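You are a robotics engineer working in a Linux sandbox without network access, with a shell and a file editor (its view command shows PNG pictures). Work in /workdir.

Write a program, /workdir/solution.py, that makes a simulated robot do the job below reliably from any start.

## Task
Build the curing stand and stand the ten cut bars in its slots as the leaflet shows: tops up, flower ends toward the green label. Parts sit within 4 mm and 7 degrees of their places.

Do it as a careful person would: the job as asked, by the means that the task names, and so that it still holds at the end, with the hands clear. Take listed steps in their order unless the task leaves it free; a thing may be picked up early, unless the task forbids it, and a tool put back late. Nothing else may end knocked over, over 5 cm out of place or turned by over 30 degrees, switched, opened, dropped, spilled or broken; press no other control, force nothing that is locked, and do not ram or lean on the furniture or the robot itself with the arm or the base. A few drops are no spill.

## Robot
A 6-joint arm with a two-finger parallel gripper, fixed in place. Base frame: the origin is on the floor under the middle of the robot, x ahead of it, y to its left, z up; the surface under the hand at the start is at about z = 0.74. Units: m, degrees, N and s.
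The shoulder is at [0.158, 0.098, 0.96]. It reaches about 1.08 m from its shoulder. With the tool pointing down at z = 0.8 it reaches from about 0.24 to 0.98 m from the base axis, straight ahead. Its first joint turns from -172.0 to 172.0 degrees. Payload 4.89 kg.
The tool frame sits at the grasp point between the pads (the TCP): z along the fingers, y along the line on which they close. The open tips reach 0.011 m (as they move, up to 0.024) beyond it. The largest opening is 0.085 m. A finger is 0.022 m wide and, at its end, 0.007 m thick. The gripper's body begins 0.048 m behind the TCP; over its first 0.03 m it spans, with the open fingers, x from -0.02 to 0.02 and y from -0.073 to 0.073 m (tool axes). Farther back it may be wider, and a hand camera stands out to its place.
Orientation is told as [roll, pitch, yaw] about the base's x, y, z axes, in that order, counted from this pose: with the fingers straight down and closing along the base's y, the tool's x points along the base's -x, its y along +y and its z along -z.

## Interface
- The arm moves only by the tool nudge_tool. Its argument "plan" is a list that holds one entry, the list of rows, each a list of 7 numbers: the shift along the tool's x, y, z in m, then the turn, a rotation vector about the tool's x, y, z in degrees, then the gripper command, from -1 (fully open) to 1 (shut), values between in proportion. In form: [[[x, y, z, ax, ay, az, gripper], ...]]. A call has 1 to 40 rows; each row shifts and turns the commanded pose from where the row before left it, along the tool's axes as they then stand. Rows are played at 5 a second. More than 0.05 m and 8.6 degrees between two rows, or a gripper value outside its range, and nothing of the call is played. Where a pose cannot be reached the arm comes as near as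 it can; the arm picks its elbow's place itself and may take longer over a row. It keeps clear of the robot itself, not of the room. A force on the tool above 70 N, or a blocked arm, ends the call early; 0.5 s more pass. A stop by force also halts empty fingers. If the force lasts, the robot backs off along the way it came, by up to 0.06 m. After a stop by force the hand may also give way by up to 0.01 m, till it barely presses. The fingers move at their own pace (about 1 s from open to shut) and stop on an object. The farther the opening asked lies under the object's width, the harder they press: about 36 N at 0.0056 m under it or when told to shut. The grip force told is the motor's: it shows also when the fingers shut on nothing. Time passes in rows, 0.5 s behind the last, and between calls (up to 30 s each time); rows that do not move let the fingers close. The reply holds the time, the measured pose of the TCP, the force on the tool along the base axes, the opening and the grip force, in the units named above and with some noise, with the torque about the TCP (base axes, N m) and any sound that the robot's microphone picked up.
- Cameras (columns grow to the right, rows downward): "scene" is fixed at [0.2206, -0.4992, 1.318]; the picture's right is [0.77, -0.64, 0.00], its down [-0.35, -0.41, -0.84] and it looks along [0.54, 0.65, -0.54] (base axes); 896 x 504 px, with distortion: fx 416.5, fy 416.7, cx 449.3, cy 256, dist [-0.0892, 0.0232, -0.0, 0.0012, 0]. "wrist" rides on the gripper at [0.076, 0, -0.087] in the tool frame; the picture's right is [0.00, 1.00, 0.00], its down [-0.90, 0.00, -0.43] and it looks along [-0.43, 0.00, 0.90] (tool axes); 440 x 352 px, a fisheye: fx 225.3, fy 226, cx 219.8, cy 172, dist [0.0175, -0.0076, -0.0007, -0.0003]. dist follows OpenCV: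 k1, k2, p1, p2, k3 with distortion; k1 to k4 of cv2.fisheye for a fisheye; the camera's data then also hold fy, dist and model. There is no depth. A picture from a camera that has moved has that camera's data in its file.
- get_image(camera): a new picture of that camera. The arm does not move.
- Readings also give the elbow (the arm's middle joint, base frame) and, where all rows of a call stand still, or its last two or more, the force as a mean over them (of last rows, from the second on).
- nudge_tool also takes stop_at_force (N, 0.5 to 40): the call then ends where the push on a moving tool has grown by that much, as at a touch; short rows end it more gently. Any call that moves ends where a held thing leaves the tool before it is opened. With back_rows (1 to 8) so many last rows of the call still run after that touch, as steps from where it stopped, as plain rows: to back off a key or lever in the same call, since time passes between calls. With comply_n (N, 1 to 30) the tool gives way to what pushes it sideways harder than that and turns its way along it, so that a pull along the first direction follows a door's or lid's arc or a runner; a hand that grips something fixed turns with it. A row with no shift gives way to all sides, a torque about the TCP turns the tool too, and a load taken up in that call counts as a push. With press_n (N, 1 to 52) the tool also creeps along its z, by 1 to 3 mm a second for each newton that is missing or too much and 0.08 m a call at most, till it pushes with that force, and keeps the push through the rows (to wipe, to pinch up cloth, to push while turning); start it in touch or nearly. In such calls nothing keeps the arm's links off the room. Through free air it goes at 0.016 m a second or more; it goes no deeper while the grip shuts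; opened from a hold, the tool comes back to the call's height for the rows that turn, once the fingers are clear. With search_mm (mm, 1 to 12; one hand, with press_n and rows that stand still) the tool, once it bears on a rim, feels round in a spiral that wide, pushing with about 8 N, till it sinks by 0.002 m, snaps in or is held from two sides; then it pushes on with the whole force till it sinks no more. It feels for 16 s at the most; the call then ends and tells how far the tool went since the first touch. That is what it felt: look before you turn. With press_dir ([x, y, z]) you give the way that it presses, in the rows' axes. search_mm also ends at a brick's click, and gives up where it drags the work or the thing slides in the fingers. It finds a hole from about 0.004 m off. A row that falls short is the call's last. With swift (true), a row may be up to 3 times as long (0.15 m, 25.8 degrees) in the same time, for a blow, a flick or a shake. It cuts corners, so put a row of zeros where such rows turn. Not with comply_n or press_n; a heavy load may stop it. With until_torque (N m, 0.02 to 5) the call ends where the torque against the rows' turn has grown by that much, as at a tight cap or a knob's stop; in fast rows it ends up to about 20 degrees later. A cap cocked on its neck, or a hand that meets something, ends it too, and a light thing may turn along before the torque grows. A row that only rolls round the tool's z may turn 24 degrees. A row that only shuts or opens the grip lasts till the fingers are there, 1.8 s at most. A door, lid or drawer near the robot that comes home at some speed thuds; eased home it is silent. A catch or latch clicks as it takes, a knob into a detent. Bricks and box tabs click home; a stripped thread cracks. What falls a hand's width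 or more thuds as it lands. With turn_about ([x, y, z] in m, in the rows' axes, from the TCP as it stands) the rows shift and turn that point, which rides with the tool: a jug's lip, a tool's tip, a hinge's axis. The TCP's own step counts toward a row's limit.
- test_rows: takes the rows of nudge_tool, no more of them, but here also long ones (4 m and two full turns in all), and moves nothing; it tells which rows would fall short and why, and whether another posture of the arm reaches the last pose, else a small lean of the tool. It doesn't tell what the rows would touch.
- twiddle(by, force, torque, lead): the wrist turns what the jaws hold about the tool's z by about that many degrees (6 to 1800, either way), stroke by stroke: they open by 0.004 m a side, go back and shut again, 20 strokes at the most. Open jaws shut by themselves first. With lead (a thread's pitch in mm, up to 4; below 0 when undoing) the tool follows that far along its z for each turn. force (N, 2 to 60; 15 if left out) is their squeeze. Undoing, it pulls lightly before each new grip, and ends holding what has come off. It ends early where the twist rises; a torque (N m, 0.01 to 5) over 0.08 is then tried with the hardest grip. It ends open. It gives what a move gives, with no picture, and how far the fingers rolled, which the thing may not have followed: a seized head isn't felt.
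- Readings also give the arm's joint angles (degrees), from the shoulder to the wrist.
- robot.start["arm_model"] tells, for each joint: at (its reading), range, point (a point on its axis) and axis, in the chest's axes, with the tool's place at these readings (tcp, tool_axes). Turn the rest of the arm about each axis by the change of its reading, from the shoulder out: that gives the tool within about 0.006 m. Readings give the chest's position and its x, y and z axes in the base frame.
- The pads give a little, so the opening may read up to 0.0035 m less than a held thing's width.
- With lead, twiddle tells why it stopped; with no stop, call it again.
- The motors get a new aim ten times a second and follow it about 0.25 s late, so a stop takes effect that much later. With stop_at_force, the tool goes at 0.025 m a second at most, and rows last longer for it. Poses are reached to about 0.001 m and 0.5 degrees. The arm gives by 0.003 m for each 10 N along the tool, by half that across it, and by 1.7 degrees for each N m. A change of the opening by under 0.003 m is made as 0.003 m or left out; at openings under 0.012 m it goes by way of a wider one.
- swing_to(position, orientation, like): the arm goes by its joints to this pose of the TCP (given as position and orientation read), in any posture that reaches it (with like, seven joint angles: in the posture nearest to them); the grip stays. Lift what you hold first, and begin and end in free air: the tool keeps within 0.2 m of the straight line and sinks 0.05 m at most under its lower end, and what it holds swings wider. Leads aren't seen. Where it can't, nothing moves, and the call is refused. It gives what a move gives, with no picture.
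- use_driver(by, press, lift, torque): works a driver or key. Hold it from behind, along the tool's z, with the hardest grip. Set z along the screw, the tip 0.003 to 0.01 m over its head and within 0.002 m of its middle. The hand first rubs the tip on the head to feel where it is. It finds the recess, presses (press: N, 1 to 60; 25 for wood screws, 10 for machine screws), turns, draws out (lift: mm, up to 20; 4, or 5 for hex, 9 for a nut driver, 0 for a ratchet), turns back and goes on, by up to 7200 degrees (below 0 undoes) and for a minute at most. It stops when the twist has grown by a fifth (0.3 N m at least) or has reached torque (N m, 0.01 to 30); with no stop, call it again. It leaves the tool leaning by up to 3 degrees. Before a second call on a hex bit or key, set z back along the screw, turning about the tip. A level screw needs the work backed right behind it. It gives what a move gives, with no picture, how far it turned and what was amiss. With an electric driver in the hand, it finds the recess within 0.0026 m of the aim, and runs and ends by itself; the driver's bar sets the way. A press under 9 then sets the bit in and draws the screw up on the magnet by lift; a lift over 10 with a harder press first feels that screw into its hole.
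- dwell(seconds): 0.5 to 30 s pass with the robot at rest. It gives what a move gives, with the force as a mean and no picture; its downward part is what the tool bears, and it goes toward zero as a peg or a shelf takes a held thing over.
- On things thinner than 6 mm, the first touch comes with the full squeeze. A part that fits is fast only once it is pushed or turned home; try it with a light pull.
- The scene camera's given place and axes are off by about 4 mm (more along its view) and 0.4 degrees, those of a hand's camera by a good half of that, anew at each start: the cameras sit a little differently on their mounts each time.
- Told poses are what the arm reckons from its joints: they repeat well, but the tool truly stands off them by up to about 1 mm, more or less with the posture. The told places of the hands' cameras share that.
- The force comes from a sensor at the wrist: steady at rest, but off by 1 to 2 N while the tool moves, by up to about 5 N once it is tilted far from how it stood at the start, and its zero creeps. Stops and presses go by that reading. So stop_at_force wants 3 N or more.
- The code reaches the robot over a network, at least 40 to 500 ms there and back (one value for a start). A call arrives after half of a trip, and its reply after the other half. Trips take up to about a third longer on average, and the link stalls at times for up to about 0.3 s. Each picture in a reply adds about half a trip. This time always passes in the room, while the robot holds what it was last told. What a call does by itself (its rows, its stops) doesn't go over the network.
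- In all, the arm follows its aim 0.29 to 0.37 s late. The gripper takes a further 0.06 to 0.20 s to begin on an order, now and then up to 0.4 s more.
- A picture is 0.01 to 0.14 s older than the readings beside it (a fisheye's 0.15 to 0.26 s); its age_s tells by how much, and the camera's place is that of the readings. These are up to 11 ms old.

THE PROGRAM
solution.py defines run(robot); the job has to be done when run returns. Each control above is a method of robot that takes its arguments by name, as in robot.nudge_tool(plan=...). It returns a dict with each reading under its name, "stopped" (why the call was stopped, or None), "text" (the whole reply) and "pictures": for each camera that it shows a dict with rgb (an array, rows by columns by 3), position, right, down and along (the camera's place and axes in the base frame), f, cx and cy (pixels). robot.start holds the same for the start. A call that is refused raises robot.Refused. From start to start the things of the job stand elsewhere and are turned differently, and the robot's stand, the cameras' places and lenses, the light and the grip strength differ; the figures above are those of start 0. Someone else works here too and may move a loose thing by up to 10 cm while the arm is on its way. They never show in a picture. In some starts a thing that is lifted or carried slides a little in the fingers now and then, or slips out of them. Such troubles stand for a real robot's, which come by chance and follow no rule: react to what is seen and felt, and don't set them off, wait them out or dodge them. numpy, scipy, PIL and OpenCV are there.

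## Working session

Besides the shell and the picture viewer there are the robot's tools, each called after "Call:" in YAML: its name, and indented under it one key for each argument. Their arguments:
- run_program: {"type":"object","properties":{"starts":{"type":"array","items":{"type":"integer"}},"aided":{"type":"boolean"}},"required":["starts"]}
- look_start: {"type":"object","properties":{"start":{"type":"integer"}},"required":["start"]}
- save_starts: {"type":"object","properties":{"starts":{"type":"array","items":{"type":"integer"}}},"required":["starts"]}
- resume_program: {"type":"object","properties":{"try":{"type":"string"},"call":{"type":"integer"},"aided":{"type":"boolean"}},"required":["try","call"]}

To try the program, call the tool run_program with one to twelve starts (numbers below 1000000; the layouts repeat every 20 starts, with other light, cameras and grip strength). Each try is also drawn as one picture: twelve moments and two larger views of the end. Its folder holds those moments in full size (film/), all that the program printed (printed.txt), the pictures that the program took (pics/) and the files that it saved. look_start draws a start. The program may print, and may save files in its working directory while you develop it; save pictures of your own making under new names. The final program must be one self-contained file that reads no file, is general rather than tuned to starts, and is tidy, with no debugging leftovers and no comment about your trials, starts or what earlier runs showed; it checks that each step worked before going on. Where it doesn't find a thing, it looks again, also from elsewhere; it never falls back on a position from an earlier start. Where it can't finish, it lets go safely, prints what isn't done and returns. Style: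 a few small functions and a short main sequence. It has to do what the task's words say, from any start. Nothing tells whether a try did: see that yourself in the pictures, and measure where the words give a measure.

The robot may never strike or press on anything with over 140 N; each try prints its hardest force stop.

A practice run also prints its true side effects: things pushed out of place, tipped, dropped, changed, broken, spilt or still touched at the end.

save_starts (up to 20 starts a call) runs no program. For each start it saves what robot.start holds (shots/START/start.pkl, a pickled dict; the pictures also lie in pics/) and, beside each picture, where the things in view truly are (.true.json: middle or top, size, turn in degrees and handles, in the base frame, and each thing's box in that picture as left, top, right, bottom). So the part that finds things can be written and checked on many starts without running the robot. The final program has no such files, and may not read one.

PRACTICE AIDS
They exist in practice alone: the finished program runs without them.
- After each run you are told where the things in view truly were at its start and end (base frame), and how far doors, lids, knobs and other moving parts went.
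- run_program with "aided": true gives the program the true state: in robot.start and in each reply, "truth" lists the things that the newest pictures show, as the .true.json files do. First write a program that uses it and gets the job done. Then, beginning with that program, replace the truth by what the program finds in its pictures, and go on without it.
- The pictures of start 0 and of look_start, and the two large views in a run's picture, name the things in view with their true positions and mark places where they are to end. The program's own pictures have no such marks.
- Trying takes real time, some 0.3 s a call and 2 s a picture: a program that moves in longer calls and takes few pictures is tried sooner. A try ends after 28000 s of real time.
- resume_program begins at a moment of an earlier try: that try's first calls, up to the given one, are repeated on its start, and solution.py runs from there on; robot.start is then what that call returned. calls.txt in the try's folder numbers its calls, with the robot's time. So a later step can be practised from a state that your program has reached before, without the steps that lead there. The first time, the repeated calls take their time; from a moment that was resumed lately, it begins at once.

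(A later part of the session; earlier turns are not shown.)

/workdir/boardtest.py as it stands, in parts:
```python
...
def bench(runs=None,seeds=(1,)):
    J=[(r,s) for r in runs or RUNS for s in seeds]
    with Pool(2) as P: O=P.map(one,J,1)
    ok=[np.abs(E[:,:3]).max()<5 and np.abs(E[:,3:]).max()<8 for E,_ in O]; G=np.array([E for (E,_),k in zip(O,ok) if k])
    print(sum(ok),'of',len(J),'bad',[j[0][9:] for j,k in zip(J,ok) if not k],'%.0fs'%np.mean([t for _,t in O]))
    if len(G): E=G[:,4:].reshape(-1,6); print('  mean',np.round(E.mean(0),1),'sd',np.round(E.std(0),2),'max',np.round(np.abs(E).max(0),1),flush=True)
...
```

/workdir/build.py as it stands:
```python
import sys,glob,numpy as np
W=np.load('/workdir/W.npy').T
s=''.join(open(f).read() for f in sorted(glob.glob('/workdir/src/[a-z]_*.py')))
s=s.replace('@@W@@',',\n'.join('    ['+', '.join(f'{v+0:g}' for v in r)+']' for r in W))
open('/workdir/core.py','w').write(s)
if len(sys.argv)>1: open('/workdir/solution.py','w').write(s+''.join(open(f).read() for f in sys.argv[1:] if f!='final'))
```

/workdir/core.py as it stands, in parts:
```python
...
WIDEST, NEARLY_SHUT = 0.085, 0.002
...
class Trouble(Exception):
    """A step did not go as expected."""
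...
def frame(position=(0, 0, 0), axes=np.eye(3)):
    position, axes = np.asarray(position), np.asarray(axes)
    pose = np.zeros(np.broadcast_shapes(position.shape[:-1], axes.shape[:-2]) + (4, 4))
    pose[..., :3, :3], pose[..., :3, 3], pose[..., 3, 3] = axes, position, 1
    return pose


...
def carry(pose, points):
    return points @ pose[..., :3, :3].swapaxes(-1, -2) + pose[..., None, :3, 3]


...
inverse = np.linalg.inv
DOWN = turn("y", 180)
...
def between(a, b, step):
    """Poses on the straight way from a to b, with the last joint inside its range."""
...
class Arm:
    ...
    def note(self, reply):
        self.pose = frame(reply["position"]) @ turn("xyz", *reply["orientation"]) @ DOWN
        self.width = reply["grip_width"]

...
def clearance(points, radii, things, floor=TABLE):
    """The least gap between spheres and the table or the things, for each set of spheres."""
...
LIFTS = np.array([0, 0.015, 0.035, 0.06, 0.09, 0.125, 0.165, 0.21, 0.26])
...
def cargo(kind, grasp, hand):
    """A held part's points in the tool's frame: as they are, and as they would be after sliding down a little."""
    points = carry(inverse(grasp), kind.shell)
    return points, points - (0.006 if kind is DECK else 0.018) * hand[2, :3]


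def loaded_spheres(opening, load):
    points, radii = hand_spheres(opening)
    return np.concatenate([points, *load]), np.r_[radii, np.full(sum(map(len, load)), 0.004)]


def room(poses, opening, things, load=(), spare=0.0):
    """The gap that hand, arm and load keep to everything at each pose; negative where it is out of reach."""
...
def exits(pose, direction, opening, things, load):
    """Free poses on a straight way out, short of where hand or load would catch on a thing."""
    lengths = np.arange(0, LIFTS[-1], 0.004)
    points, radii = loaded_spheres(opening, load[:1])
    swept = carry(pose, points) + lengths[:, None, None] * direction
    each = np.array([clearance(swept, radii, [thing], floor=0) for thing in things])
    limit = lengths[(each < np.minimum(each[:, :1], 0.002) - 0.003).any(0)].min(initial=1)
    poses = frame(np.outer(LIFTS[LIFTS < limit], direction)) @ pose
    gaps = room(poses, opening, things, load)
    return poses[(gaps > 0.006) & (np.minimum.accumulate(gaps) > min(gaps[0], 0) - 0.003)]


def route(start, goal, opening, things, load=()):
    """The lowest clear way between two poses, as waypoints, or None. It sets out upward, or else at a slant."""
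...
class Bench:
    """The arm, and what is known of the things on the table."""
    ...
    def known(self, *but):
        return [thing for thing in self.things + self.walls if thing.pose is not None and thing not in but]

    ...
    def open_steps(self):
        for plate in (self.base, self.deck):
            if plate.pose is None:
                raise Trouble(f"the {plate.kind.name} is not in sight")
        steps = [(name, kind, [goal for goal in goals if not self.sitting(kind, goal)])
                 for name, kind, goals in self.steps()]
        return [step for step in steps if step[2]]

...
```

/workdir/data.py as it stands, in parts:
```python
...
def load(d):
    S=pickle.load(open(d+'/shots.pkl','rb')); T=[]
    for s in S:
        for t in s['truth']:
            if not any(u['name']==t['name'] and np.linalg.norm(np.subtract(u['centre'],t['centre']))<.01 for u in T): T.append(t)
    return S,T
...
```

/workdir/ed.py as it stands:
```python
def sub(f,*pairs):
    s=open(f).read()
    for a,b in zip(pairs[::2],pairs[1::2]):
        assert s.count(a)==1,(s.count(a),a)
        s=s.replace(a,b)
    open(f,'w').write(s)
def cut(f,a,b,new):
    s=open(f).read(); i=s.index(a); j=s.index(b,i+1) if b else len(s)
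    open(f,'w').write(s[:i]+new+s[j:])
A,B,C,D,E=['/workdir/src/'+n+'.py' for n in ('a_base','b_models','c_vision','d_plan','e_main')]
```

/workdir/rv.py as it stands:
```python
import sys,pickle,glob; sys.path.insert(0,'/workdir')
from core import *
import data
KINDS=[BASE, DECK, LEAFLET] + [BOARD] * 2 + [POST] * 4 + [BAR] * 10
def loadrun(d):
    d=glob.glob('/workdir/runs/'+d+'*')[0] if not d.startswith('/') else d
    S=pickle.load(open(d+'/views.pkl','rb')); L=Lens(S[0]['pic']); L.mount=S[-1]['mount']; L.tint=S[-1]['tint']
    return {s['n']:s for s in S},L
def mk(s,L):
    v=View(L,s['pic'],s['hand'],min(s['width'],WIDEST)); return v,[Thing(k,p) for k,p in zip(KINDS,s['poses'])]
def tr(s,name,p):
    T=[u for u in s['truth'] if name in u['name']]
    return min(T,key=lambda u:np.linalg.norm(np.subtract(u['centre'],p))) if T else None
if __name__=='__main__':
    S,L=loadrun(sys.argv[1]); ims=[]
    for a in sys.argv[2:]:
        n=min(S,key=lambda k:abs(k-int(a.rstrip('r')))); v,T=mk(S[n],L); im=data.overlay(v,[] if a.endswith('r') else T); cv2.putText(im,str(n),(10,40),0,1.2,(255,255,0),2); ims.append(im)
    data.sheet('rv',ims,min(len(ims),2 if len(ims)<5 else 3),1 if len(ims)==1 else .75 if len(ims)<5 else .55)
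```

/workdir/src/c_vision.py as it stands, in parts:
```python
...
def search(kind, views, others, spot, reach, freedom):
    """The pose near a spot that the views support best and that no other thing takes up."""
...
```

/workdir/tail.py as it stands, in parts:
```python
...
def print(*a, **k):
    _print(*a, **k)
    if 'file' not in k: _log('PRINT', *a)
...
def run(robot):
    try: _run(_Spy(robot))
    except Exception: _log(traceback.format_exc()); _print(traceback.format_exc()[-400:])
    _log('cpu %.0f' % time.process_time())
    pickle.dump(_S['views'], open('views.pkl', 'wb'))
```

```bash
cd /workdir && cat > chaos4.py <<'E'

# test only: let the deck go part-way over the stand; stop once it is seated
_travel = Bench.travel
def _chaos(self, goal, held=None, grasp=None):
    arm = self.arm
    if held is self.deck and not _S.get('hit'):
        _S['hit'] = _S['n']; R = np.random.default_rng(int(self.robot.start['pictures']['wrist']['rgb'].sum()))
        way = route(arm.aim, goal, round(arm.width, 3), self.known(held), cargo(held.kind, grasp, arm.aim))
        u = R.uniform(.25, .98); Q = between(way[0], way[-2], .004); end = Q[int(u * len(Q))]
        P = np.array([arm.aim, *between(arm.aim, way[0], .025), way[0], *between(way[0], end, .025), end, end]); st = inverse(P[:-1]) @ P[1:]
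        rows = np.c_[st[:, :3, 3], Rotation.from_matrix(st[:, :3, :3]).as_rotvec(degrees=True), np.ones(len(st))]
        rows[-2:, 6] = 1 - 2 * (arm.width + .005) / WIDEST
        arm.note(self.robot.nudge_tool(plan=[rows.tolist()])); arm.aim = P[-1]; arm.opening = round(min(WIDEST, arm.width), 3)
        raise Trouble('test drop at %.2f' % u)
    if _S.get('hit') and _S['n'] > _S['hit'] + 260: raise RuntimeError('test over')
    _travel(self, goal, held, grasp)
Bench.travel = _chaos
_advance = advance
def advance(bench, setbacks):
    if bench.open_steps()[0][0] == 'upper bars': print('DECK SEATED'); bench.open_steps = lambda: []; return
    _advance(bench, setbacks)
E
sed -i "s/_print(traceback.format_exc()\[-400:\])/_print(traceback.format_exc()[-90:])/" tail.py
python3 build.py tail.py chaos4.py
```

```text
(no output)
```

Call:
run_program:
  starts: [1,3,5,8,9,12,14,16]
  aided: true

```text
start 1: the program ran to its end; ended at 0 s after 0 calls; force stops 0; side effects: none; picture: runs/038_start1/film.png
truly, at the start (base frame, m): curing stand base middle [0.684, -0.043, 0.756], turned -91.0 degrees; upper deck middle [0.536, -0.037, 0.753], turned -91.0 degrees; cut soap bar middle [0.591, 0.375, 0.788], turned -97.0 degrees; cut soap bar middle [0.585, 0.326, 0.788], turned -97.0 degrees; cut soap bar middle [0.579, 0.276, 0.788], turned -97.0 degrees; cut soap bar middle [0.573, 0.226, 0.788], turned -97.0 degrees; cut soap bar middle [0.567, 0.177, 0.788], turned -97.0 degrees; stand post middle [0.692, 0.303, 0.815], turned -97.0 degrees; stand post middle [0.682, 0.223, 0.815], turned -97.0 degrees; cut soap bar middle [0.604, -0.242, 0.788], turned -96.0 degrees; cut soap bar middle [0.598, -0.291, 0.788], turned -96.0 degrees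; cut soap bar middle [0.593, -0.341, 0.788], turned -96.0 degrees; cut soap bar middle [0.587, -0.391, 0.788], turned -96.0 degrees; cut soap bar middle [0.581, -0.44, 0.788], turned -96.0 degrees; stand post middle [0.705, -0.313, 0.815], turned -96.0 degrees; stand post middle [0.696, -0.393, 0.815], turned -96.0 degrees
truly, at the end (base frame, m): curing stand base middle [0.684, -0.043, 0.756], turned -91.0 degrees; upper deck middle [0.536, -0.037, 0.753], turned -91.0 degrees; cut soap bar middle [0.591, 0.375, 0.788], turned -97.0 degrees; cut soap bar middle [0.585, 0.326, 0.788], turned -97.0 degrees; cut soap bar middle [0.579, 0.276, 0.788], turned -97.0 degrees; cut soap bar middle [0.573, 0.226, 0.788], turned -97.0 degrees; cut soap bar middle [0.567, 0.177, 0.788], turned -97.0 degrees; stand post middle [0.692, 0.303, 0.815], turned -97.0 degrees; stand post middle [0.682, 0.223, 0.815], turned -97.0 degrees; cut soap bar middle [0.604, -0.242, 0.788], turned -96.0 degrees; cut soap bar middle [0.598, -0.291, 0.788], turned -96.0 degrees; cut soap bar middle [0.593, -0.341, 0.788], turned -96.0 degrees; cut soap bar middle [0.587, -0.391, 0.788], turned -96.0 degrees; cut soap bar middle [0.581, -0.44, 0.788], turned -96.0 degrees; stand post middle [0.705, -0.313, 0.815], turned -96.0 degrees; stand post middle [0.696, -0.393, 0.815], turned -96.0 degrees
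^^^^^^
IndexError: too many indices for array: array is 1-dimensional, but 2 were indexed

start 3: the program ran to its end; ended at 0 s after 0 calls; force stops 0; side effects: none; picture: runs/038_start3/film.png
truly, at the start (base frame, m): curing stand base middle [0.653, 0.023, 0.756], turned -96.0 degrees; upper deck middle [0.485, 0.009, 0.753], turned -89.0 degrees; cut soap bar middle [0.529, 0.421, 0.788], turned -85.0 degrees; cut soap bar middle [0.533, 0.372, 0.788], turned -85.0 degrees; cut soap bar middle [0.537, 0.322, 0.788], turned -85.0 degrees; cut soap bar middle [0.542, 0.272, 0.788], turned -85.0 degrees; cut soap bar middle [0.546, 0.222, 0.788], turned -85.0 degrees; stand post middle [0.642, 0.371, 0.815], turned -85.0 degrees; stand post middle [0.649, 0.291, 0.815], turned -85.0 degrees; cut soap bar middle [0.556, -0.191, 0.788], turned -99.0 degrees; cut soap bar middle [0.548, -0.241, 0.788], turned -99.0 degrees; cut soap bar middle [0.541, -0.29, 0.788], turned -99.0 degrees; cut soap bar middle [0.533, -0.34, 0.788], turned -99.0 degrees; cut soap bar middle [0.525, -0.389, 0.788], turned -99.0 degrees; stand post middle [0.654, -0.268, 0.815], turned -99.0 degrees; stand post middle [0.641, -0.347, 0.815], turned -99.0 degrees
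truly, at the end (base frame, m): curing stand base middle [0.653, 0.023, 0.756], turned -96.0 degrees; upper deck middle [0.485, 0.009, 0.753], turned -89.0 degrees; cut soap bar middle [0.529, 0.421, 0.788], turned -85.0 degrees; cut soap bar middle [0.533, 0.372, 0.788], turned -85.0 degrees; cut soap bar middle [0.537, 0.322, 0.788], turned -85.0 degrees; cut soap bar middle [0.542, 0.272, 0.788], turned -85.0 degrees; cut soap bar middle [0.546, 0.222, 0.788], turned -85.0 degrees; stand post middle [0.642, 0.371, 0.815], turned -85.0 degrees; stand post middle [0.649, 0.291, 0.815], turned -85.0 degrees; cut soap bar middle [0.556, -0.191, 0.788], turned -99.0 degrees; cut soap bar middle [0.548, -0.241, 0.788], turned -99.0 degrees; cut soap bar middle [0.541, -0.29, 0.788], turned -99.0 degrees; cut soap bar middle [0.533, -0.34, 0.788], turned -99.0 degrees; cut soap bar middle [0.525, -0.389, 0.788], turned -99.0 degrees; stand post middle [0.654, -0.268, 0.815], turned -99.0 degrees; stand post middle [0.641, -0.347, 0.815], turned -99.0 degrees
^^^^^^
IndexError: too many indices for array: array is 1-dimensional, but 2 were indexed

start 5: the program ran to its end; ended at 0 s after 0 calls; force stops 0; side effects: none; picture: runs/038_start5/film.png
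truly, at the start (base frame, m): curing stand base middle [0.633, 0.048, 0.756], turned -94.0 degrees; upper deck middle [0.489, 0.054, 0.753], turned -90.0 degrees; cut soap bar middle [0.509, 0.464, 0.788], turned -78.0 degrees; cut soap bar middle [0.52, 0.415, 0.788], turned -78.0 degrees; cut soap bar middle [0.53, 0.366, 0.788], turned -78.0 degrees; cut soap bar middle [0.54, 0.317, 0.788], turned -78.0 degrees; cut soap bar middle [0.55, 0.268, 0.788], turned -78.0 degrees; stand post middle [0.627, 0.427, 0.815], turned -78.0 degrees; stand post middle [0.644, 0.349, 0.815], turned -78.0 degrees; cut soap bar middle [0.536, -0.15, 0.788], turned -87.0 degrees; cut soap bar middle [0.538, -0.2, 0.788], turned -87.0 degrees; cut soap bar middle [0.541, -0.25, 0.788], turned -87.0 degrees; cut soap bar middle [0.543, -0.3, 0.788], turned -87.0 degrees; cut soap bar middle [0.545, -0.35, 0.788], turned -87.0 degrees; stand post middle [0.647, -0.205, 0.815], turned -87.0 degrees; stand post middle [0.651, -0.285, 0.815], turned -87.0 degrees
truly, at the end (base frame, m): curing stand base middle [0.633, 0.048, 0.756], turned -94.0 degrees; upper deck middle [0.489, 0.054, 0.753], turned -90.0 degrees; cut soap bar middle [0.509, 0.464, 0.788], turned -78.0 degrees; cut soap bar middle [0.52, 0.415, 0.788], turned -78.0 degrees; cut soap bar middle [0.53, 0.366, 0.788], turned -78.0 degrees; cut soap bar middle [0.54, 0.317, 0.788], turned -78.0 degrees; cut soap bar middle [0.55, 0.268, 0.788], turned -78.0 degrees; stand post middle [0.627, 0.427, 0.815], turned -78.0 degrees; stand post middle [0.644, 0.349, 0.815], turned -78.0 degrees; cut soap bar middle [0.536, -0.15, 0.788], turned -87.0 degrees; cut soap bar middle [0.538, -0.2, 0.788], turned -87.0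 degrees; cut soap bar middle [0.541, -0.25, 0.788], turned -87.0 degrees; cut soap bar middle [0.543, -0.3, 0.788], turned -87.0 degrees; cut soap bar middle [0.545, -0.35, 0.788], turned -87.0 degrees; stand post middle [0.647, -0.205, 0.815], turned -87.0 degrees; stand post middle [0.651, -0.285, 0.815], turned -87.0 degrees
^^^^^^
IndexError: too many indices for array: array is 1-dimensional, but 2 were indexed

start 8: the program ran to its end; ended at 0 s after 0 calls; force stops 0; side effects: none; picture: runs/038_start8/film.png
truly, at the start (base frame, m): curing stand base middle [0.632, 0.026, 0.756], turned -90.0 degrees; upper deck middle [0.478, 0.025, 0.753], turned -90.0 degrees; cut soap bar middle [0.54, 0.449, 0.788], turned -96.0 degrees; cut soap bar middle [0.534, 0.399, 0.788], turned -96.0 degrees; cut soap bar middle [0.529, 0.349, 0.788], turned -96.0 degrees; cut soap bar middle [0.523, 0.3, 0.788], turned -96.0 degrees; cut soap bar middle [0.517, 0.25, 0.788], turned -96.0 degrees; stand post middle [0.64, 0.377, 0.815], turned -96.0 degrees; stand post middle [0.632, 0.297, 0.815], turned -96.0 degrees; cut soap bar middle [0.581, -0.191, 0.788], turned -100.0 degrees; cut soap bar middle [0.572, -0.24, 0.788], turned -100.0 degrees; cut soap bar middle [0.563, -0.289, 0.788], turned -100.0 degrees; cut soap bar middle [0.554, -0.338, 0.788], turned -100.0 degrees; cut soap bar middle [0.545, -0.388, 0.788], turned -100.0 degrees; stand post middle [0.676, -0.269, 0.815], turned -100.0 degrees; stand post middle [0.662, -0.348, 0.815], turned -100.0 degrees
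truly, at the end (base frame, m): curing stand base middle [0.632, 0.026, 0.756], turned -90.0 degrees; upper deck middle [0.478, 0.025, 0.753], turned -90.0 degrees; cut soap bar middle [0.54, 0.449, 0.788], turned -96.0 degrees; cut soap bar middle [0.534, 0.399, 0.788], turned -96.0 degrees; cut soap bar middle [0.529, 0.349, 0.788], turned -96.0 degrees; cut soap bar middle [0.523, 0.3, 0.788], turned -96.0 degrees; cut soap bar middle [0.517, 0.25, 0.788], turned -96.0 degrees; stand post middle [0.64, 0.377, 0.815], turned -96.0 degrees; stand post middle [0.632, 0.297, 0.815], turned -96.0 degrees; cut soap bar middle [0.581, -0.191, 0.788], turned -100.0 degrees; cut soap bar middle [0.572, -0.24, 0.788], turned -100.0 degrees; cut soap bar middle [0.563, -0.289, 0.788], turned -100.0 degrees; cut soap bar middle [0.554, -0.338, 0.788], turned -100.0 degrees; cut soap bar middle [0.545, -0.388, 0.788], turned -100.0 degrees; stand post middle [0.676, -0.269, 0.815], turned -100.0 degrees; stand post middle [0.662, -0.348, 0.815], turned -100.0 degrees
^^^^^^
IndexError: too many indices for array: array is 1-dimensional, but 2 were indexed

start 9: the program ran to its end; ended at 0 s after 0 calls; force stops 0; side effects: none; picture: runs/038_start9/film.png
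truly, at the start (base frame, m): curing stand base middle [0.757, -0.001, 0.756], turned -94.0 degrees; upper deck middle [0.583, 0.02, 0.753], turned -84.0 degrees; cut soap bar middle [0.658, 0.429, 0.788], turned -86.0 degrees; cut soap bar middle [0.662, 0.379, 0.788], turned -86.0 degrees; cut soap bar middle [0.666, 0.329, 0.788], turned -86.0 degrees; cut soap bar middle [0.669, 0.279, 0.788], turned -86.0 degrees; cut soap bar middle [0.673, 0.229, 0.788], turned -86.0 degrees; stand post middle [0.77, 0.377, 0.815], turned -86.0 degrees; stand post middle [0.776, 0.297, 0.815], turned -86.0 degrees; cut soap bar middle [0.637, -0.195, 0.788], turned -90.0 degrees; cut soap bar middle [0.637, -0.245, 0.788], turned -90.0 degrees; cut soap bar middle [0.637, -0.295, 0.788], turned -90.0 degrees; cut soap bar middle [0.637, -0.345, 0.788], turned -90.0 degrees; cut soap bar middle [0.637, -0.395, 0.788], turned -90.0 degrees; stand post middle [0.745, -0.255, 0.815], turned -90.0 degrees; stand post middle [0.745, -0.335, 0.815], turned -90.0 degrees
truly, at the end (base frame, m): curing stand base middle [0.757, -0.001, 0.756], turned -94.0 degrees; upper deck middle [0.583, 0.02, 0.753], turned -84.0 degrees; cut soap bar middle [0.658, 0.429, 0.788], turned -86.0 degrees; cut soap bar middle [0.662, 0.379, 0.788], turned -86.0 degrees; cut soap bar middle [0.666, 0.329, 0.788], turned -86.0 degrees; cut soap bar middle [0.669, 0.279, 0.788], turned -86.0 degrees; cut soap bar middle [0.673, 0.229, 0.788], turned -86.0 degrees; stand post middle [0.77, 0.377, 0.815], turned -86.0 degrees; stand post middle [0.776, 0.297, 0.815], turned -86.0 degrees; cut soap bar middle [0.637, -0.195, 0.788], turned -90.0 degrees; cut soap bar middle [0.637, -0.245, 0.788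], turned -90.0 degrees; cut soap bar middle [0.637, -0.295, 0.788], turned -90.0 degrees; cut soap bar middle [0.637, -0.345, 0.788], turned -90.0 degrees; cut soap bar middle [0.637, -0.395, 0.788], turned -90.0 degrees; stand post middle [0.745, -0.255, 0.815], turned -90.0 degrees; stand post middle [0.745, -0.335, 0.815], turned -90.0 degrees
^^^^^^
IndexError: too many indices for array: array is 1-dimensional, but 2 were indexed

start 12: the program ran to its end; ended at 0 s after 0 calls; force stops 0; side effects: none; picture: runs/038_start12/film.png
truly, at the start (base frame, m): curing stand base middle [0.704, 0.058, 0.756], turned -86.0 degrees; upper deck middle [0.528, 0.07, 0.753], turned -92.0 degrees; cut soap bar middle [0.625, 0.471, 0.788], turned -96.0 degrees; cut soap bar middle [0.62, 0.422, 0.788], turned -96.0 degrees; cut soap bar middle [0.615, 0.372, 0.788], turned -96.0 degrees; cut soap bar middle [0.609, 0.322, 0.788], turned -96.0 degrees; cut soap bar middle [0.604, 0.273, 0.788], turned -96.0 degrees; stand post middle [0.726, 0.4, 0.815], turned -96.0 degrees; stand post middle [0.718, 0.321, 0.815], turned -96.0 degrees; cut soap bar middle [0.593, -0.139, 0.788], turned -92.0 degrees; cut soap bar middle [0.592, -0.189, 0.788], turned -92.0 degrees; cut soap bar middle [0.59, -0.239, 0.788], turned -92.0 degrees; cut soap bar middle [0.588, -0.289, 0.788], turned -92.0 degrees; cut soap bar middle [0.586, -0.339, 0.788], turned -92.0 degrees; stand post middle [0.699, -0.203, 0.815], turned -92.0 degrees; stand post middle [0.696, -0.283, 0.815], turned -92.0 degrees
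truly, at the end (base frame, m): curing stand base middle [0.704, 0.058, 0.756], turned -86.0 degrees; upper deck middle [0.528, 0.07, 0.753], turned -92.0 degrees; cut soap bar middle [0.625, 0.471, 0.788], turned -96.0 degrees; cut soap bar middle [0.62, 0.422, 0.788], turned -96.0 degrees; cut soap bar middle [0.615, 0.372, 0.788], turned -96.0 degrees; cut soap bar middle [0.609, 0.322, 0.788], turned -96.0 degrees; cut soap bar middle [0.604, 0.273, 0.788], turned -96.0 degrees; stand post middle [0.726, 0.4, 0.815], turned -96.0 degrees; stand post middle [0.718, 0.321, 0.815], turned -96.0 degrees; cut soap bar middle [0.593, -0.139, 0.788], turned -92.0 degrees; cut soap bar middle [0.592, -0.189, 0.788], turned -92.0 degrees; cut soap bar middle [0.59, -0.239, 0.788], turned -92.0 degrees; cut soap bar middle [0.588, -0.289, 0.788], turned -92.0 degrees; cut soap bar middle [0.586, -0.339, 0.788], turned -92.0 degrees; stand post middle [0.699, -0.203, 0.815], turned -92.0 degrees; stand post middle [0.696, -0.283, 0.815], turned -92.0 degrees
^^^^^^
IndexError: too many indices for array: array is 1-dimensional, but 2 were indexed

start 14: the program ran to its end; ended at 0 s after 0 calls; force stops 0; side effects: none; picture: runs/038_start14/film.png
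truly, at the start (base frame, m): curing stand base middle [0.652, -0.104, 0.756], turned -90.0 degrees; upper deck middle [0.501, -0.096, 0.753], turned -83.0 degrees; cut soap bar middle [0.55, 0.328, 0.788], turned -99.0 degrees; cut soap bar middle [0.542, 0.278, 0.788], turned -99.0 degrees; cut soap bar middle [0.534, 0.229, 0.788], turned -99.0 degrees; cut soap bar middle [0.526, 0.179, 0.788], turned -99.0 degrees; cut soap bar middle [0.518, 0.13, 0.788], turned -99.0 degrees; stand post middle [0.647, 0.251, 0.815], turned -99.0 degrees; stand post middle [0.634, 0.172, 0.815], turned -99.0 degrees; cut soap bar middle [0.547, -0.292, 0.788], turned -91.0 degrees; cut soap bar middle [0.546, -0.342, 0.788], turned -91.0 degrees; cut soap bar middle [0.546, -0.392, 0.788], turned -91.0 degrees; cut soap bar middle [0.545, -0.442, 0.788], turned -91.0 degrees; cut soap bar middle [0.544, -0.492, 0.788], turned -91.0 degrees; stand post middle [0.654, -0.354, 0.815], turned -91.0 degrees; stand post middle [0.653, -0.434, 0.815], turned -91.0 degrees
truly, at the end (base frame, m): curing stand base middle [0.652, -0.104, 0.756], turned -90.0 degrees; upper deck middle [0.501, -0.096, 0.753], turned -83.0 degrees; cut soap bar middle [0.55, 0.328, 0.788], turned -99.0 degrees; cut soap bar middle [0.542, 0.278, 0.788], turned -99.0 degrees; cut soap bar middle [0.534, 0.229, 0.788], turned -99.0 degrees; cut soap bar middle [0.526, 0.179, 0.788], turned -99.0 degrees; cut soap bar middle [0.518, 0.13, 0.788], turned -99.0 degrees; stand post middle [0.647, 0.251, 0.815], turned -99.0 degrees; stand post middle [0.634, 0.172, 0.815], turned -99.0 degrees; cut soap bar middle [0.547, -0.292, 0.788], turned -91.0 degrees; cut soap bar middle [0.546, -0.342, 0.788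], turned -91.0 degrees; cut soap bar middle [0.546, -0.392, 0.788], turned -91.0 degrees; cut soap bar middle [0.545, -0.442, 0.788], turned -91.0 degrees; cut soap bar middle [0.544, -0.492, 0.788], turned -91.0 degrees; stand post middle [0.654, -0.354, 0.815], turned -91.0 degrees; stand post middle [0.653, -0.434, 0.815], turned -91.0 degrees
^^^^^^
IndexError: too many indices for array: array is 1-dimensional, but 2 were indexed

start 16: the program ran to its end; ended at 0 s after 0 calls; force stops 0; side effects: none; picture: runs/038_start16/film.png
truly, at the start (base frame, m): curing stand base middle [0.788, 0.045, 0.756], turned -92.0 degrees; upper deck middle [0.65, 0.057, 0.753], turned -88.0 degrees; cut soap bar middle [0.727, 0.482, 0.788], turned -95.0 degrees; cut soap bar middle [0.722, 0.432, 0.788], turned -95.0 degrees; cut soap bar middle [0.718, 0.382, 0.788], turned -95.0 degrees; cut soap bar middle [0.713, 0.333, 0.788], turned -95.0 degrees; cut soap bar middle [0.708, 0.283, 0.788], turned -95.0 degrees; stand post middle [0.829, 0.412, 0.815], turned -95.0 degrees; stand post middle [0.822, 0.332, 0.815], turned -95.0 degrees; cut soap bar middle [0.688, -0.152, 0.788], turned -89.0 degrees; cut soap bar middle [0.689, -0.202, 0.788], turned -89.0 degrees; cut soap bar middle [0.69, -0.252, 0.788], turned -89.0 degrees; cut soap bar middle [0.691, -0.302, 0.788], turned -89.0 degrees; cut soap bar middle [0.691, -0.352, 0.788], turned -89.0 degrees; stand post middle [0.797, -0.211, 0.815], turned -89.0 degrees; stand post middle [0.799, -0.291, 0.815], turned -89.0 degrees
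truly, at the end (base frame, m): curing stand base middle [0.788, 0.045, 0.756], turned -92.0 degrees; upper deck middle [0.65, 0.057, 0.753], turned -88.0 degrees; cut soap bar middle [0.727, 0.482, 0.788], turned -95.0 degrees; cut soap bar middle [0.722, 0.432, 0.788], turned -95.0 degrees; cut soap bar middle [0.718, 0.382, 0.788], turned -95.0 degrees; cut soap bar middle [0.713, 0.333, 0.788], turned -95.0 degrees; cut soap bar middle [0.708, 0.283, 0.788], turned -95.0 degrees; stand post middle [0.829, 0.412, 0.815], turned -95.0 degrees; stand post middle [0.822, 0.332, 0.815], turned -95.0 degrees; cut soap bar middle [0.688, -0.152, 0.788], turned -89.0 degrees; cut soap bar middle [0.689, -0.202, 0.788], turned -89.0 degrees; cut soap bar middle [0.69, -0.252, 0.788], turned -89.0 degrees; cut soap bar middle [0.691, -0.302, 0.788], turned -89.0 degrees; cut soap bar middle [0.691, -0.352, 0.788], turned -89.0 degrees; stand post middle [0.797, -0.211, 0.815], turned -89.0 degrees; stand post middle [0.799, -0.291, 0.815], turned -89.0 degrees
^^^^^^
IndexError: too many indices for array: array is 1-dimensional, but 2 were indexed
```

```bash
cd /workdir && tail -6 runs/038_start1/log.txt | cut -c1-140; cat > t1.py <<'E'
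from ed import *
cut(D,'    lengths = np.arange(0, LIFTS[-1]','    gaps = room(poses, opening, things, load)\n    return poses','''    lifts, lengths = LIFTS, np.arange(0, LIFTS[-1], 0.004)
    points, radii = loaded_spheres(opening, load[:1])
    swept = carry(pose, points) + lengths[:, None, None] * direction
    for thing in things:
        gaps = clearance(swept, radii, [thing], floor=0)
        lifts = lifts[lifts < lengths[gaps < min(gaps[0], 0.002) - 0.003].min(initial=1)]
    poses = frame(np.outer(lifts, direction)) @ pose
''')
E
python3 t1.py; python3 build.py tail.py chaos4.py; ./py - <<'E'
import sys; sys.path.insert(0,'/workdir')
from core import *
print(len(route(frame((.52,-.27,1.08))@DOWN,frame((.6,-.3,1.08))@DOWN,WIDEST,[])))
E
(./py plantest.py 0 1 2 3 4 5 6 7 8 9 > /tmp/p1 & ./py plantest.py 10 11 12 13 14 15 16 17 18 19 > /tmp/p2; wait); cat /tmp/p1 /tmp/p2 | awk -F';' '{split($1,a,":"); printf "%s:%d moves%s; ", a[1], NF-1, $NF}'; ./py t3.py | head -5 | cut -c1-150
```

```text
  File "solution.py", line 739, in exits
    limit = lengths[(each < np.minimum(each[:, :1], 0.002) - 0.003).any(0)].min(initial=1)
                                       ~~~~^^^^^^^
IndexError: too many indices for array: array is 1-dimensional, but 2 were indexed

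[0 0] cpu 0
3
0:19 moves 8s; 1:15 moves 4s; 2:15 moves 4s; 3:15 moves 5s; 4:18 moves 5s; 5:16 moves 5s; 6:15 moves 5s; 7:15 moves 4s; 8:15 moves 4s; 9:15 moves 4s; 10:15 moves 6s; 11:21 moves 9s; 12:15 moves 4s; 13:15 moves 4s; 14:15 moves 4s; 15:15 moves 3s; 16:16 moves 4s; 17:15 moves 4s; 18:15 moves 4s; 19:15 moves 5s; 13 bar(722 102 766; 72 -16 -15) deck(724 -54 858; 0 0 0)
old route [  0   0 209] bar-deck gap [30 30 30 22 10  0 -4 -5 -5  1  8 20 30 30 30 30 30 30]
new route (array([13, 37, 80], dtype=int32), array([30, 30, 30, 29, 20, 13, 14, 15], dtype=int32))
bar(722 102 766; 72 -16 -15) True 4.451062440872192
0.078 [13 37 80] [30 30 30 29 20 13 14 15]
```

Call:
run_program:
  starts: [1,3,5,8,9,12,14,16]
  aided: true

```text
start 1: the program ran to its end; ended at 656 s after 293 calls; force stops 0; side effects: none; picture: runs/039_start1/film.png
truly, at the start (base frame, m): curing stand base middle [0.684, -0.043, 0.756], turned -91.0 degrees; upper deck middle [0.536, -0.037, 0.753], turned -91.0 degrees; cut soap bar middle [0.591, 0.375, 0.788], turned -97.0 degrees; cut soap bar middle [0.585, 0.326, 0.788], turned -97.0 degrees; cut soap bar middle [0.579, 0.276, 0.788], turned -97.0 degrees; cut soap bar middle [0.573, 0.226, 0.788], turned -97.0 degrees; cut soap bar middle [0.567, 0.177, 0.788], turned -97.0 degrees; stand post middle [0.692, 0.303, 0.815], turned -97.0 degrees; stand post middle [0.682, 0.223, 0.815], turned -97.0 degrees; cut soap bar middle [0.604, -0.242, 0.788], turned -96.0 degrees; cut soap bar middle [0.598, -0.291, 0.788], turned -96.0 degrees; cut soap bar middle [0.593, -0.341, 0.788], turned -96.0 degrees; cut soap bar middle [0.587, -0.391, 0.788], turned -96.0 degrees; cut soap bar middle [0.581, -0.44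, 0.788], turned -96.0 degrees; stand post middle [0.705, -0.313, 0.815], turned -96.0 degrees; stand post middle [0.696, -0.393, 0.815], turned -96.0 degrees
truly, at the end (base frame, m): 
Looking again: test drop at 0.68
Looking again: the fingers did not close on the deck
Looking again: the fingers did not close on the deck
Looking again: the fingers did not close on the deck
Looking again: the fingers did not close on the deck
Looking again: the fingers did not close on the deck
Not done: upper deck (1 missing), upper bars (5 missing)

start 3: the program ran to its end; ended at 1118 s after 423 calls; force stops 0; side effects: none; picture: runs/039_start3/film.png
truly, at the start (base frame, m): curing stand base middle [0.653, 0.023, 0.756], turned -96.0 degrees; upper deck middle [0.485, 0.009, 0.753], turned -89.0 degrees; cut soap bar middle [0.529, 0.421, 0.788], turned -85.0 degrees; cut soap bar middle [0.533, 0.372, 0.788], turned -85.0 degrees; cut soap bar middle [0.537, 0.322, 0.788], turned -85.0 degrees; cut soap bar middle [0.542, 0.272, 0.788], turned -85.0 degrees; cut soap bar middle [0.546, 0.222, 0.788], turned -85.0 degrees; stand post middle [0.642, 0.371, 0.815], turned -85.0 degrees; stand post middle [0.649, 0.291, 0.815], turned -85.0 degrees; cut soap bar middle [0.556, -0.191, 0.788], turned -99.0 degrees; cut soap bar middle [0.548, -0.241, 0.788], turned -99.0 degrees; cut soap bar middle [0.541, -0.29, 0.788], turned -99.0 degrees; cut soap bar middle [0.533, -0.34, 0.788], turned -99.0 degrees; cut soap bar middle [0.525, -0.389, 0.788], turned -99.0 degrees; stand post middle [0.654, -0.268, 0.815], turned -99.0 degrees; stand post middle [0.641, -0.347, 0.815], turned -99.0 degrees
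truly, at the end (base frame, m): curing stand base middle [0.663, 0.032, 0.756], turned -98.0 degrees; upper deck middle [0.664, 0.032, 0.871], turned -98.0 degrees; cut soap bar middle [0.529, 0.421, 0.788], turned -85.0 degrees; cut soap bar middle [0.533, 0.372, 0.788], turned -85.0 degrees; cut soap bar middle [0.537, 0.322, 0.788], turned -85.0 degrees; cut soap bar middle [0.542, 0.272, 0.788], turned -85.0 degrees; cut soap bar middle [0.651, -0.058, 0.796], turned -98.0 degrees; stand post middle [0.639, 0.164, 0.808], turned -64.0 degrees; stand post middle [0.722, 0.153, 0.808], turned 173.0 degrees; cut soap bar middle [0.676, 0.122, 0.796], turned -97.0 degrees; cut soap bar middle [0.67, 0.077, 0.796], turned -97.0 degrees; cut soap bar middle [0.663, 0.032, 0.796], turned -98.0 degrees; cut soap bar middle [0.658, -0.013, 0.796], turned -97.0 degrees; cut soap bar middle [0.525, -0.389, 0.788], turned -99.0 degrees; stand post middle [0.688, -0.101, 0.808], turned -131.0 degrees; stand post middle [0.605, -0.089, 0.808], turned -111.0 degrees
Looking again: test drop at 0.79
Looking again: the deck is not where it was
Looking again: the deck is not where it was
DECK SEATED
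The stand is built and holds all ten bars.

start 5: the program ran to its end; ended at 484 s after 211 calls; force stops 0; side effects: none; picture: runs/039_start5/film.png
truly, at the start (base frame, m): curing stand base middle [0.633, 0.048, 0.756], turned -94.0 degrees; upper deck middle [0.489, 0.054, 0.753], turned -90.0 degrees; cut soap bar middle [0.509, 0.464, 0.788], turned -78.0 degrees; cut soap bar middle [0.52, 0.415, 0.788], turned -78.0 degrees; cut soap bar middle [0.53, 0.366, 0.788], turned -78.0 degrees; cut soap bar middle [0.54, 0.317, 0.788], turned -78.0 degrees; cut soap bar middle [0.55, 0.268, 0.788], turned -78.0 degrees; stand post middle [0.627, 0.427, 0.815], turned -78.0 degrees; stand post middle [0.644, 0.349, 0.815], turned -78.0 degrees; cut soap bar middle [0.536, -0.15, 0.788], turned -87.0 degrees; cut soap bar middle [0.538, -0.2, 0.788], turned -87.0 degrees; cut soap bar middle [0.541, -0.25, 0.788], turned -87.0 degrees; cut soap bar middle [0.543, -0.3, 0.788], turned -87.0 degrees; cut soap bar middle [0.545, -0.35, 0.788], turned -87.0 degrees; stand post middle [0.647, -0.205, 0.815], turned -87.0 degrees; stand post middle [0.651, -0.285, 0.815], turned -87.0 degrees
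truly, at the end (base frame, m): curing stand base middle [0.634, 0.046, 0.756], turned -94.0 degrees; upper deck middle [0.634, 0.045, 0.871], turned -94.0 degrees; cut soap bar middle [0.509, 0.464, 0.788], turned -78.0 degrees; cut soap bar middle [0.52, 0.415, 0.788], turned -78.0 degrees; cut soap bar middle [0.53, 0.366, 0.788], turned -78.0 degrees; cut soap bar middle [0.54, 0.317, 0.788], turned -78.0 degrees; cut soap bar middle [0.55, 0.268, 0.788], turned -78.0 degrees; stand post middle [0.601, 0.176, 0.808], turned -52.0 degrees; stand post middle [0.685, 0.17, 0.808], turned -49.0 degrees; cut soap bar middle [0.637, 0.09, 0.796], turned -94.0 degrees; cut soap bar middle [0.641, 0.136, 0.796], turned -94.0 degrees; cut soap bar middle [0.635, 0.046, 0.796], turned -93.0 degrees; cut soap bar middle [0.631, 0.0, 0.796], turned -94.0 degrees; cut soap bar middle [0.629, -0.045, 0.796], turned -94.0 degrees; stand post middle [0.667, -0.085, 0.808], turned -111.0 degrees; stand post middle [0.583, -0.079, 0.808], turned -120.0 degrees
Looking again: test drop at 0.71
DECK SEATED
The stand is built and holds all ten bars.

start 8: the program ran to its end; ended at 689 s after 291 calls; force stops 0; side effects: none; picture: runs/039_start8/film.png
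truly, at the start (base frame, m): curing stand base middle [0.632, 0.026, 0.756], turned -90.0 degrees; upper deck middle [0.478, 0.025, 0.753], turned -90.0 degrees; cut soap bar middle [0.54, 0.449, 0.788], turned -96.0 degrees; cut soap bar middle [0.534, 0.399, 0.788], turned -96.0 degrees; cut soap bar middle [0.529, 0.349, 0.788], turned -96.0 degrees; cut soap bar middle [0.523, 0.3, 0.788], turned -96.0 degrees; cut soap bar middle [0.517, 0.25, 0.788], turned -96.0 degrees; stand post middle [0.64, 0.377, 0.815], turned -96.0 degrees; stand post middle [0.632, 0.297, 0.815], turned -96.0 degrees; cut soap bar middle [0.581, -0.191, 0.788], turned -100.0 degrees; cut soap bar middle [0.572, -0.24, 0.788], turned -100.0 degrees; cut soap bar middle [0.563, -0.289, 0.788], turned -100.0 degrees; cut soap bar middle [0.554, -0.338, 0.788], turned -100.0 degrees; cut soap bar middle [0.545, -0.388, 0.788], turned -100.0 degrees; stand post middle [0.676, -0.269, 0.815], turned -100.0 degrees; stand post middle [0.662, -0.348, 0.815], turned -100.0 degrees
truly, at the end (base frame, m): 
Looking again: test drop at 0.49
Looking again: the fingers did not close on the deck
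Looking again: the fingers did not close on the deck
Looking again: the fingers did not close on the deck
Looking again: the fingers did not close on the deck
Looking again: the fingers did not close on the deck
Not done: upper deck (1 missing), upper bars (5 missing)

start 9: the program ran to its end; ended at 1109 s after 429 calls; force stops 0; side effects: none; picture: runs/039_start9/film.png
truly, at the start (base frame, m): curing stand base middle [0.757, -0.001, 0.756], turned -94.0 degrees; upper deck middle [0.583, 0.02, 0.753], turned -84.0 degrees; cut soap bar middle [0.658, 0.429, 0.788], turned -86.0 degrees; cut soap bar middle [0.662, 0.379, 0.788], turned -86.0 degrees; cut soap bar middle [0.666, 0.329, 0.788], turned -86.0 degrees; cut soap bar middle [0.669, 0.279, 0.788], turned -86.0 degrees; cut soap bar middle [0.673, 0.229, 0.788], turned -86.0 degrees; stand post middle [0.77, 0.377, 0.815], turned -86.0 degrees; stand post middle [0.776, 0.297, 0.815], turned -86.0 degrees; cut soap bar middle [0.637, -0.195, 0.788], turned -90.0 degrees; cut soap bar middle [0.637, -0.245, 0.788], turned -90.0 degrees; cut soap bar middle [0.637, -0.295, 0.788], turned -90.0 degrees; cut soap bar middle [0.637, -0.345, 0.788], turned -90.0 degrees; cut soap bar middle [0.637, -0.395, 0.788], turned -90.0 degrees; stand post middle [0.745, -0.255, 0.815], turned -90.0 degrees; stand post middle [0.745, -0.335, 0.815], turned -90.0 degrees
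truly, at the end (base frame, m): curing stand base middle [0.648, 0.133, 0.756], turned -126.0 degrees; upper deck middle [0.644, 0.181, 0.861], turned -130.0 degrees; cut soap bar middle [0.65, 0.504, 0.788], turned -85.0 degrees; cut soap bar middle [0.654, 0.455, 0.788], turned -85.0 degrees; cut soap bar middle [0.658, 0.404, 0.788], turned -85.0 degrees; cut soap bar middle [0.662, 0.354, 0.788], turned -85.0 degrees; cut soap bar middle [0.61, 0.3, 0.788], turned -85.0 degrees; stand post middle [0.692, 0.284, 0.81], turned 176.0 degrees; stand post middle [0.76, 0.199, 0.813], turned -93.0 degrees; cut soap bar middle [0.701, 0.206, 0.796], turned -127.0 degrees; cut soap bar middle [0.674, 0.17, 0.796], turned -126.0 degrees; cut soap bar middle [0.647, 0.133, 0.796], turned -126.0 degrees; cut soap bar middle [0.621, 0.098, 0.796], turned -127.0 degrees; cut soap bar middle [0.595, 0.06, 0.796], turned -126.0 degrees; stand post middle [0.606, 0.005, 0.808], turned -138.0 degrees; stand post middle [0.533, 0.083, 0.809], turned -161.0 degrees
Looking again: test drop at 0.79
Looking again: the arm fell short of its goal
Looking again: the arm fell short of its goal
Looking again: the base is not in sight
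Looking again: the base is not in sight
                                  ^^^^^^^^^^^^^^^^^^^^^^^^^^^^^^^
RuntimeError: test over

start 12: the program ran to its end; ended at 1112 s after 431 calls; force stops 1, the hardest at 94 N; side effects: none; picture: runs/039_start12/film.png
truly, at the start (base frame, m): curing stand base middle [0.704, 0.058, 0.756], turned -86.0 degrees; upper deck middle [0.528, 0.07, 0.753], turned -92.0 degrees; cut soap bar middle [0.625, 0.471, 0.788], turned -96.0 degrees; cut soap bar middle [0.62, 0.422, 0.788], turned -96.0 degrees; cut soap bar middle [0.615, 0.372, 0.788], turned -96.0 degrees; cut soap bar middle [0.609, 0.322, 0.788], turned -96.0 degrees; cut soap bar middle [0.604, 0.273, 0.788], turned -96.0 degrees; stand post middle [0.726, 0.4, 0.815], turned -96.0 degrees; stand post middle [0.718, 0.321, 0.815], turned -96.0 degrees; cut soap bar middle [0.593, -0.139, 0.788], turned -92.0 degrees; cut soap bar middle [0.592, -0.189, 0.788], turned -92.0 degrees; cut soap bar middle [0.59, -0.239, 0.788], turned -92.0 degrees; cut soap bar middle [0.588, -0.289, 0.788], turned -92.0 degrees; cut soap bar middle [0.586, -0.339, 0.788], turned -92.0 degrees; stand post middle [0.699, -0.203, 0.815], turned -92.0 degrees; stand post middle [0.696, -0.283, 0.815], turned -92.0 degrees
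truly, at the end (base frame, m): curing stand base middle [0.568, 0.249, 0.756], turned -93.0 degrees; upper deck middle [0.57, 0.304, 0.857], turned -76.0 degrees; cut soap bar middle [0.591, 0.613, 0.788], turned -94.0 degrees; cut soap bar middle [0.588, 0.563, 0.788], turned -93.0 degrees; cut soap bar middle [0.711, 0.329, 0.778], turned -15.0 degrees; cut soap bar middle [0.581, 0.464, 0.788], turned -94.0 degrees; cut soap bar middle [0.578, 0.415, 0.788], turned -94.0 degrees; stand post middle [0.515, 0.393, 0.811], turned -171.0 degrees; stand post middle [0.626, 0.365, 0.813], turned -60.0 degrees; cut soap bar middle [0.57, 0.295, 0.796], turned -93.0 degrees; cut soap bar middle [0.569, 0.249, 0.796], turned -93.0 degrees; cut soap bar middle [0.565, 0.204, 0.796], turned -93.0 degrees; cut soap bar middle [0.564, 0.169, 0.799], turned -93.0 degrees; stand post middle [0.605, 0.119, 0.808], turned -60.0 degrees; stand post middle [0.54, 0.147, 0.808], turned -127.0 degrees; bar board middle [0.623, -0.24, 0.752], turned -92.0 degrees
Looking again: test drop at 0.79
Looking again: stopped in row 16: the force on the tool passed its limit at 94 N (the readings are from after the stop); the commanded pose is now the measured one
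Looking again: the base is not in sight
Looking again: the arm fell short of its goal
                                  ^^^^^^^^^^^^^^^^^^^^^^^^^^^^^^^
RuntimeError: test over

start 14: the program ran to its end; ended at 1306 s after 458 calls; force stops 0; side effects: none; picture: runs/039_start14/film.png
truly, at the start (base frame, m): curing stand base middle [0.652, -0.104, 0.756], turned -90.0 degrees; upper deck middle [0.501, -0.096, 0.753], turned -83.0 degrees; cut soap bar middle [0.55, 0.328, 0.788], turned -99.0 degrees; cut soap bar middle [0.542, 0.278, 0.788], turned -99.0 degrees; cut soap bar middle [0.534, 0.229, 0.788], turned -99.0 degrees; cut soap bar middle [0.526, 0.179, 0.788], turned -99.0 degrees; cut soap bar middle [0.518, 0.13, 0.788], turned -99.0 degrees; stand post middle [0.647, 0.251, 0.815], turned -99.0 degrees; stand post middle [0.634, 0.172, 0.815], turned -99.0 degrees; cut soap bar middle [0.547, -0.292, 0.788], turned -91.0 degrees; cut soap bar middle [0.546, -0.342, 0.788], turned -91.0 degrees; cut soap bar middle [0.546, -0.392, 0.788], turned -91.0 degrees; cut soap bar middle [0.545, -0.442, 0.788], turned -91.0 degrees; cut soap bar middle [0.544, -0.492, 0.788], turned -91.0 degrees; stand post middle [0.654, -0.354, 0.815], turned -91.0 degrees; stand post middle [0.653, -0.434, 0.815], turned -91.0 degrees
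truly, at the end (base frame, m): curing stand base middle [0.653, -0.104, 0.756], turned -89.0 degrees; upper deck middle [0.644, -0.101, 0.859], turned -89.0 degrees; cut soap bar middle [0.55, 0.328, 0.788], turned -99.0 degrees; cut soap bar middle [0.542, 0.278, 0.788], turned -99.0 degrees; cut soap bar middle [0.534, 0.229, 0.788], turned -99.0 degrees; cut soap bar middle [0.526, 0.179, 0.788], turned -99.0 degrees; cut soap bar middle [0.518, 0.13, 0.788], turned -99.0 degrees; stand post middle [0.604, 0.025, 0.808], turned -145.0 degrees; stand post middle [0.697, 0.023, 0.808], turned 169.0 degrees; cut soap bar middle [0.652, -0.015, 0.796], turned -89.0 degrees; cut soap bar middle [0.652, -0.06, 0.796], turned -90.0 degrees; cut soap bar middle [0.651, -0.105, 0.796], turned -89.0 degrees; cut soap bar middle [0.652, -0.15, 0.796], turned -90.0 degrees; cut soap bar middle [0.652, -0.195, 0.796], turned -90.0 degrees; stand post middle [0.7, -0.228, 0.809], turned -100.0 degrees; stand post middle [0.607, -0.231, 0.808], turned -91.0 degrees
Looking again: stopped in row 17: the held thing left the tool; the commanded pose is now the measured one
Looking again: test drop at 0.87
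Looking again: the deck is not in sight
Looking again: the fingers met something on the way to the deck
Looking again: the deck is not where it was
Looking again: the fingers met something on the way to the deck
                                  ^^^^^^^^^^^^^^^^^^^^^^^^^^^^^^^
RuntimeError: test over

start 16: the program ran to its end; ended at 673 s after 298 calls; force stops 0; side effects: none; picture: runs/039_start16/film.png
truly, at the start (base frame, m): curing stand base middle [0.788, 0.045, 0.756], turned -92.0 degrees; upper deck middle [0.65, 0.057, 0.753], turned -88.0 degrees; cut soap bar middle [0.727, 0.482, 0.788], turned -95.0 degrees; cut soap bar middle [0.722, 0.432, 0.788], turned -95.0 degrees; cut soap bar middle [0.718, 0.382, 0.788], turned -95.0 degrees; cut soap bar middle [0.713, 0.333, 0.788], turned -95.0 degrees; cut soap bar middle [0.708, 0.283, 0.788], turned -95.0 degrees; stand post middle [0.829, 0.412, 0.815], turned -95.0 degrees; stand post middle [0.822, 0.332, 0.815], turned -95.0 degrees; cut soap bar middle [0.688, -0.152, 0.788], turned -89.0 degrees; cut soap bar middle [0.689, -0.202, 0.788], turned -89.0 degrees; cut soap bar middle [0.69, -0.252, 0.788], turned -89.0 degrees; cut soap bar middle [0.691, -0.302, 0.788], turned -89.0 degrees; cut soap bar middle [0.691, -0.352, 0.788], turned -89.0 degrees; stand post middle [0.797, -0.211, 0.815], turned -89.0 degrees; stand post middle [0.799, -0.291, 0.815], turned -89.0 degrees
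truly, at the end (base frame, m): 
Looking again: test drop at 0.52
Looking again: the fingers did not close on the deck
Looking again: the fingers did not close on the deck
Looking again: the fingers did not close on the deck
Looking again: the fingers did not close on the deck
Looking again: the fingers did not close on the deck
Not done: upper deck (1 missing), upper bars (5 missing)
```

```bash
cd /workdir; cat > t2.py <<'E'
from rv import *
import re
ims=[]
for s in (1,3,5,8,9,12,14,16):
    d='/workdir/runs/039_start%d'%s; S,L=loadrun(d); n=int(re.search(r'\[(\d+) \d+\] PRINT Looking again: test drop',open(d+'/log.txt').read())[1])
    ks=[k for k in sorted(S) if k>n]; k=ks[1]; v,T=mk(S[k],L); base=T[0].pose
    dk=tr(S[k],'deck',base[:3,3]); print(s,'first',ks[0],'deck',np.int32(carry(inverse(base),np.array([dk['centre']]))[0]*1e3),dk['tilt'],'posts',[u.get('tilt') for u in S[k]['truth'] if 'post' in u['name']])
    im=v.rgb[:290,:,::-1].copy(); cv2.putText(im,str(s),(10,30),0,1,(0,255,255),2); ims.append(cv2.resize(im,(380,250)))
cv2.imwrite('v/f.png',np.vstack([np.hstack(ims[:4]),np.hstack(ims[4:8])]))
E
./py t2.py; for s in 1 9; do awk '/test drop/{f=1} f' runs/039_start$s/log.txt | grep -E "choose|NOPLAN|PRINT|FOUND deck|picked" | cut -c1-150 | head -8; done
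```

```text
1 first 176 deck [-142   -4   13] 180 posts [0, 0, 0, 0]
3 first 181 deck [ -7  -3 119] 27 posts [5, 5, 7, 3]
5 first 175 deck [-41   0 145] 0 posts [0, 0, 0, 0]
8 first 174 deck [-143    5   13] 180 posts [0, 0, 0, 0]
9 first 174 deck [ -6   0 119] 27 posts [5, 5, 5, 4]
12 first 176 deck [ -6   3 122] 31 posts [4, 4, 5, 4]
14 first 200 deck [ -7   4 119] 27 posts [5, 5, 7, 5]
16 first 181 deck [-174    4   13] 180 posts [0, 0, 0, 0]
[173 358] PRINT Looking again: test drop at 0.68
[182 374] FOUND deck(542 -47 767) e(0.2 -0.9 14.5) tilt 180
[190 393] choose 0s ('deck(542 -47 767) e(0.1 -0.9 14.5) tilt 180/0.4 dyaw 0.3', 0.078, '-0/-21', '+0/-16', [0.685, -0.044, 0.858], 'base')
[197 418] PRINT Looking again: the fingers did not close on the deck
[206 434] FOUND deck(543 -55 767) e(0.9 -0.5 14.0) tilt 180
[214 452] choose 0s ('deck(543 -56 767) e(0.9 -0.6 14.0) tilt 180/0.0 dyaw -0.1', 0.078, '+0/-21', '+0/-16', [0.685, -0.044, 0.858], 'base')
[221 477] PRINT Looking again: the fingers did not close on the deck
[230 493] FOUND deck(544 -61 767) e(0.2 -0.7 14.2) tilt 180
[171 401] PRINT Looking again: test drop at 0.79
[180 418] FOUND deck(678 16 811) e(-71.0 18.0 -47.6) tilt 27
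[240 581] NOPLAN 0s deck(675 14 805) e(-73.9 16.1 -54.1) tilt 27
[240 581] choose 0s ('bar(672 228 789) e(-1.2 0.1 0.9) tilt 90', 0.04, '+56/3', '-35/-8', [0.753, -0.048, 0.796], 'base')
[245 601] picked w 25.0 f 32
[251 620] PRINT Looking again: the arm fell short of its goal
[310 774] choose 0s ('bar(614 224 789) e(-1.6 -0.8 0.6) tilt 90', 0.032, '+59/3', '-30/3', [0.55, 0.17, 0.778], None)
[314 790] PRINT Looking again: the arm fell short of its goal
```

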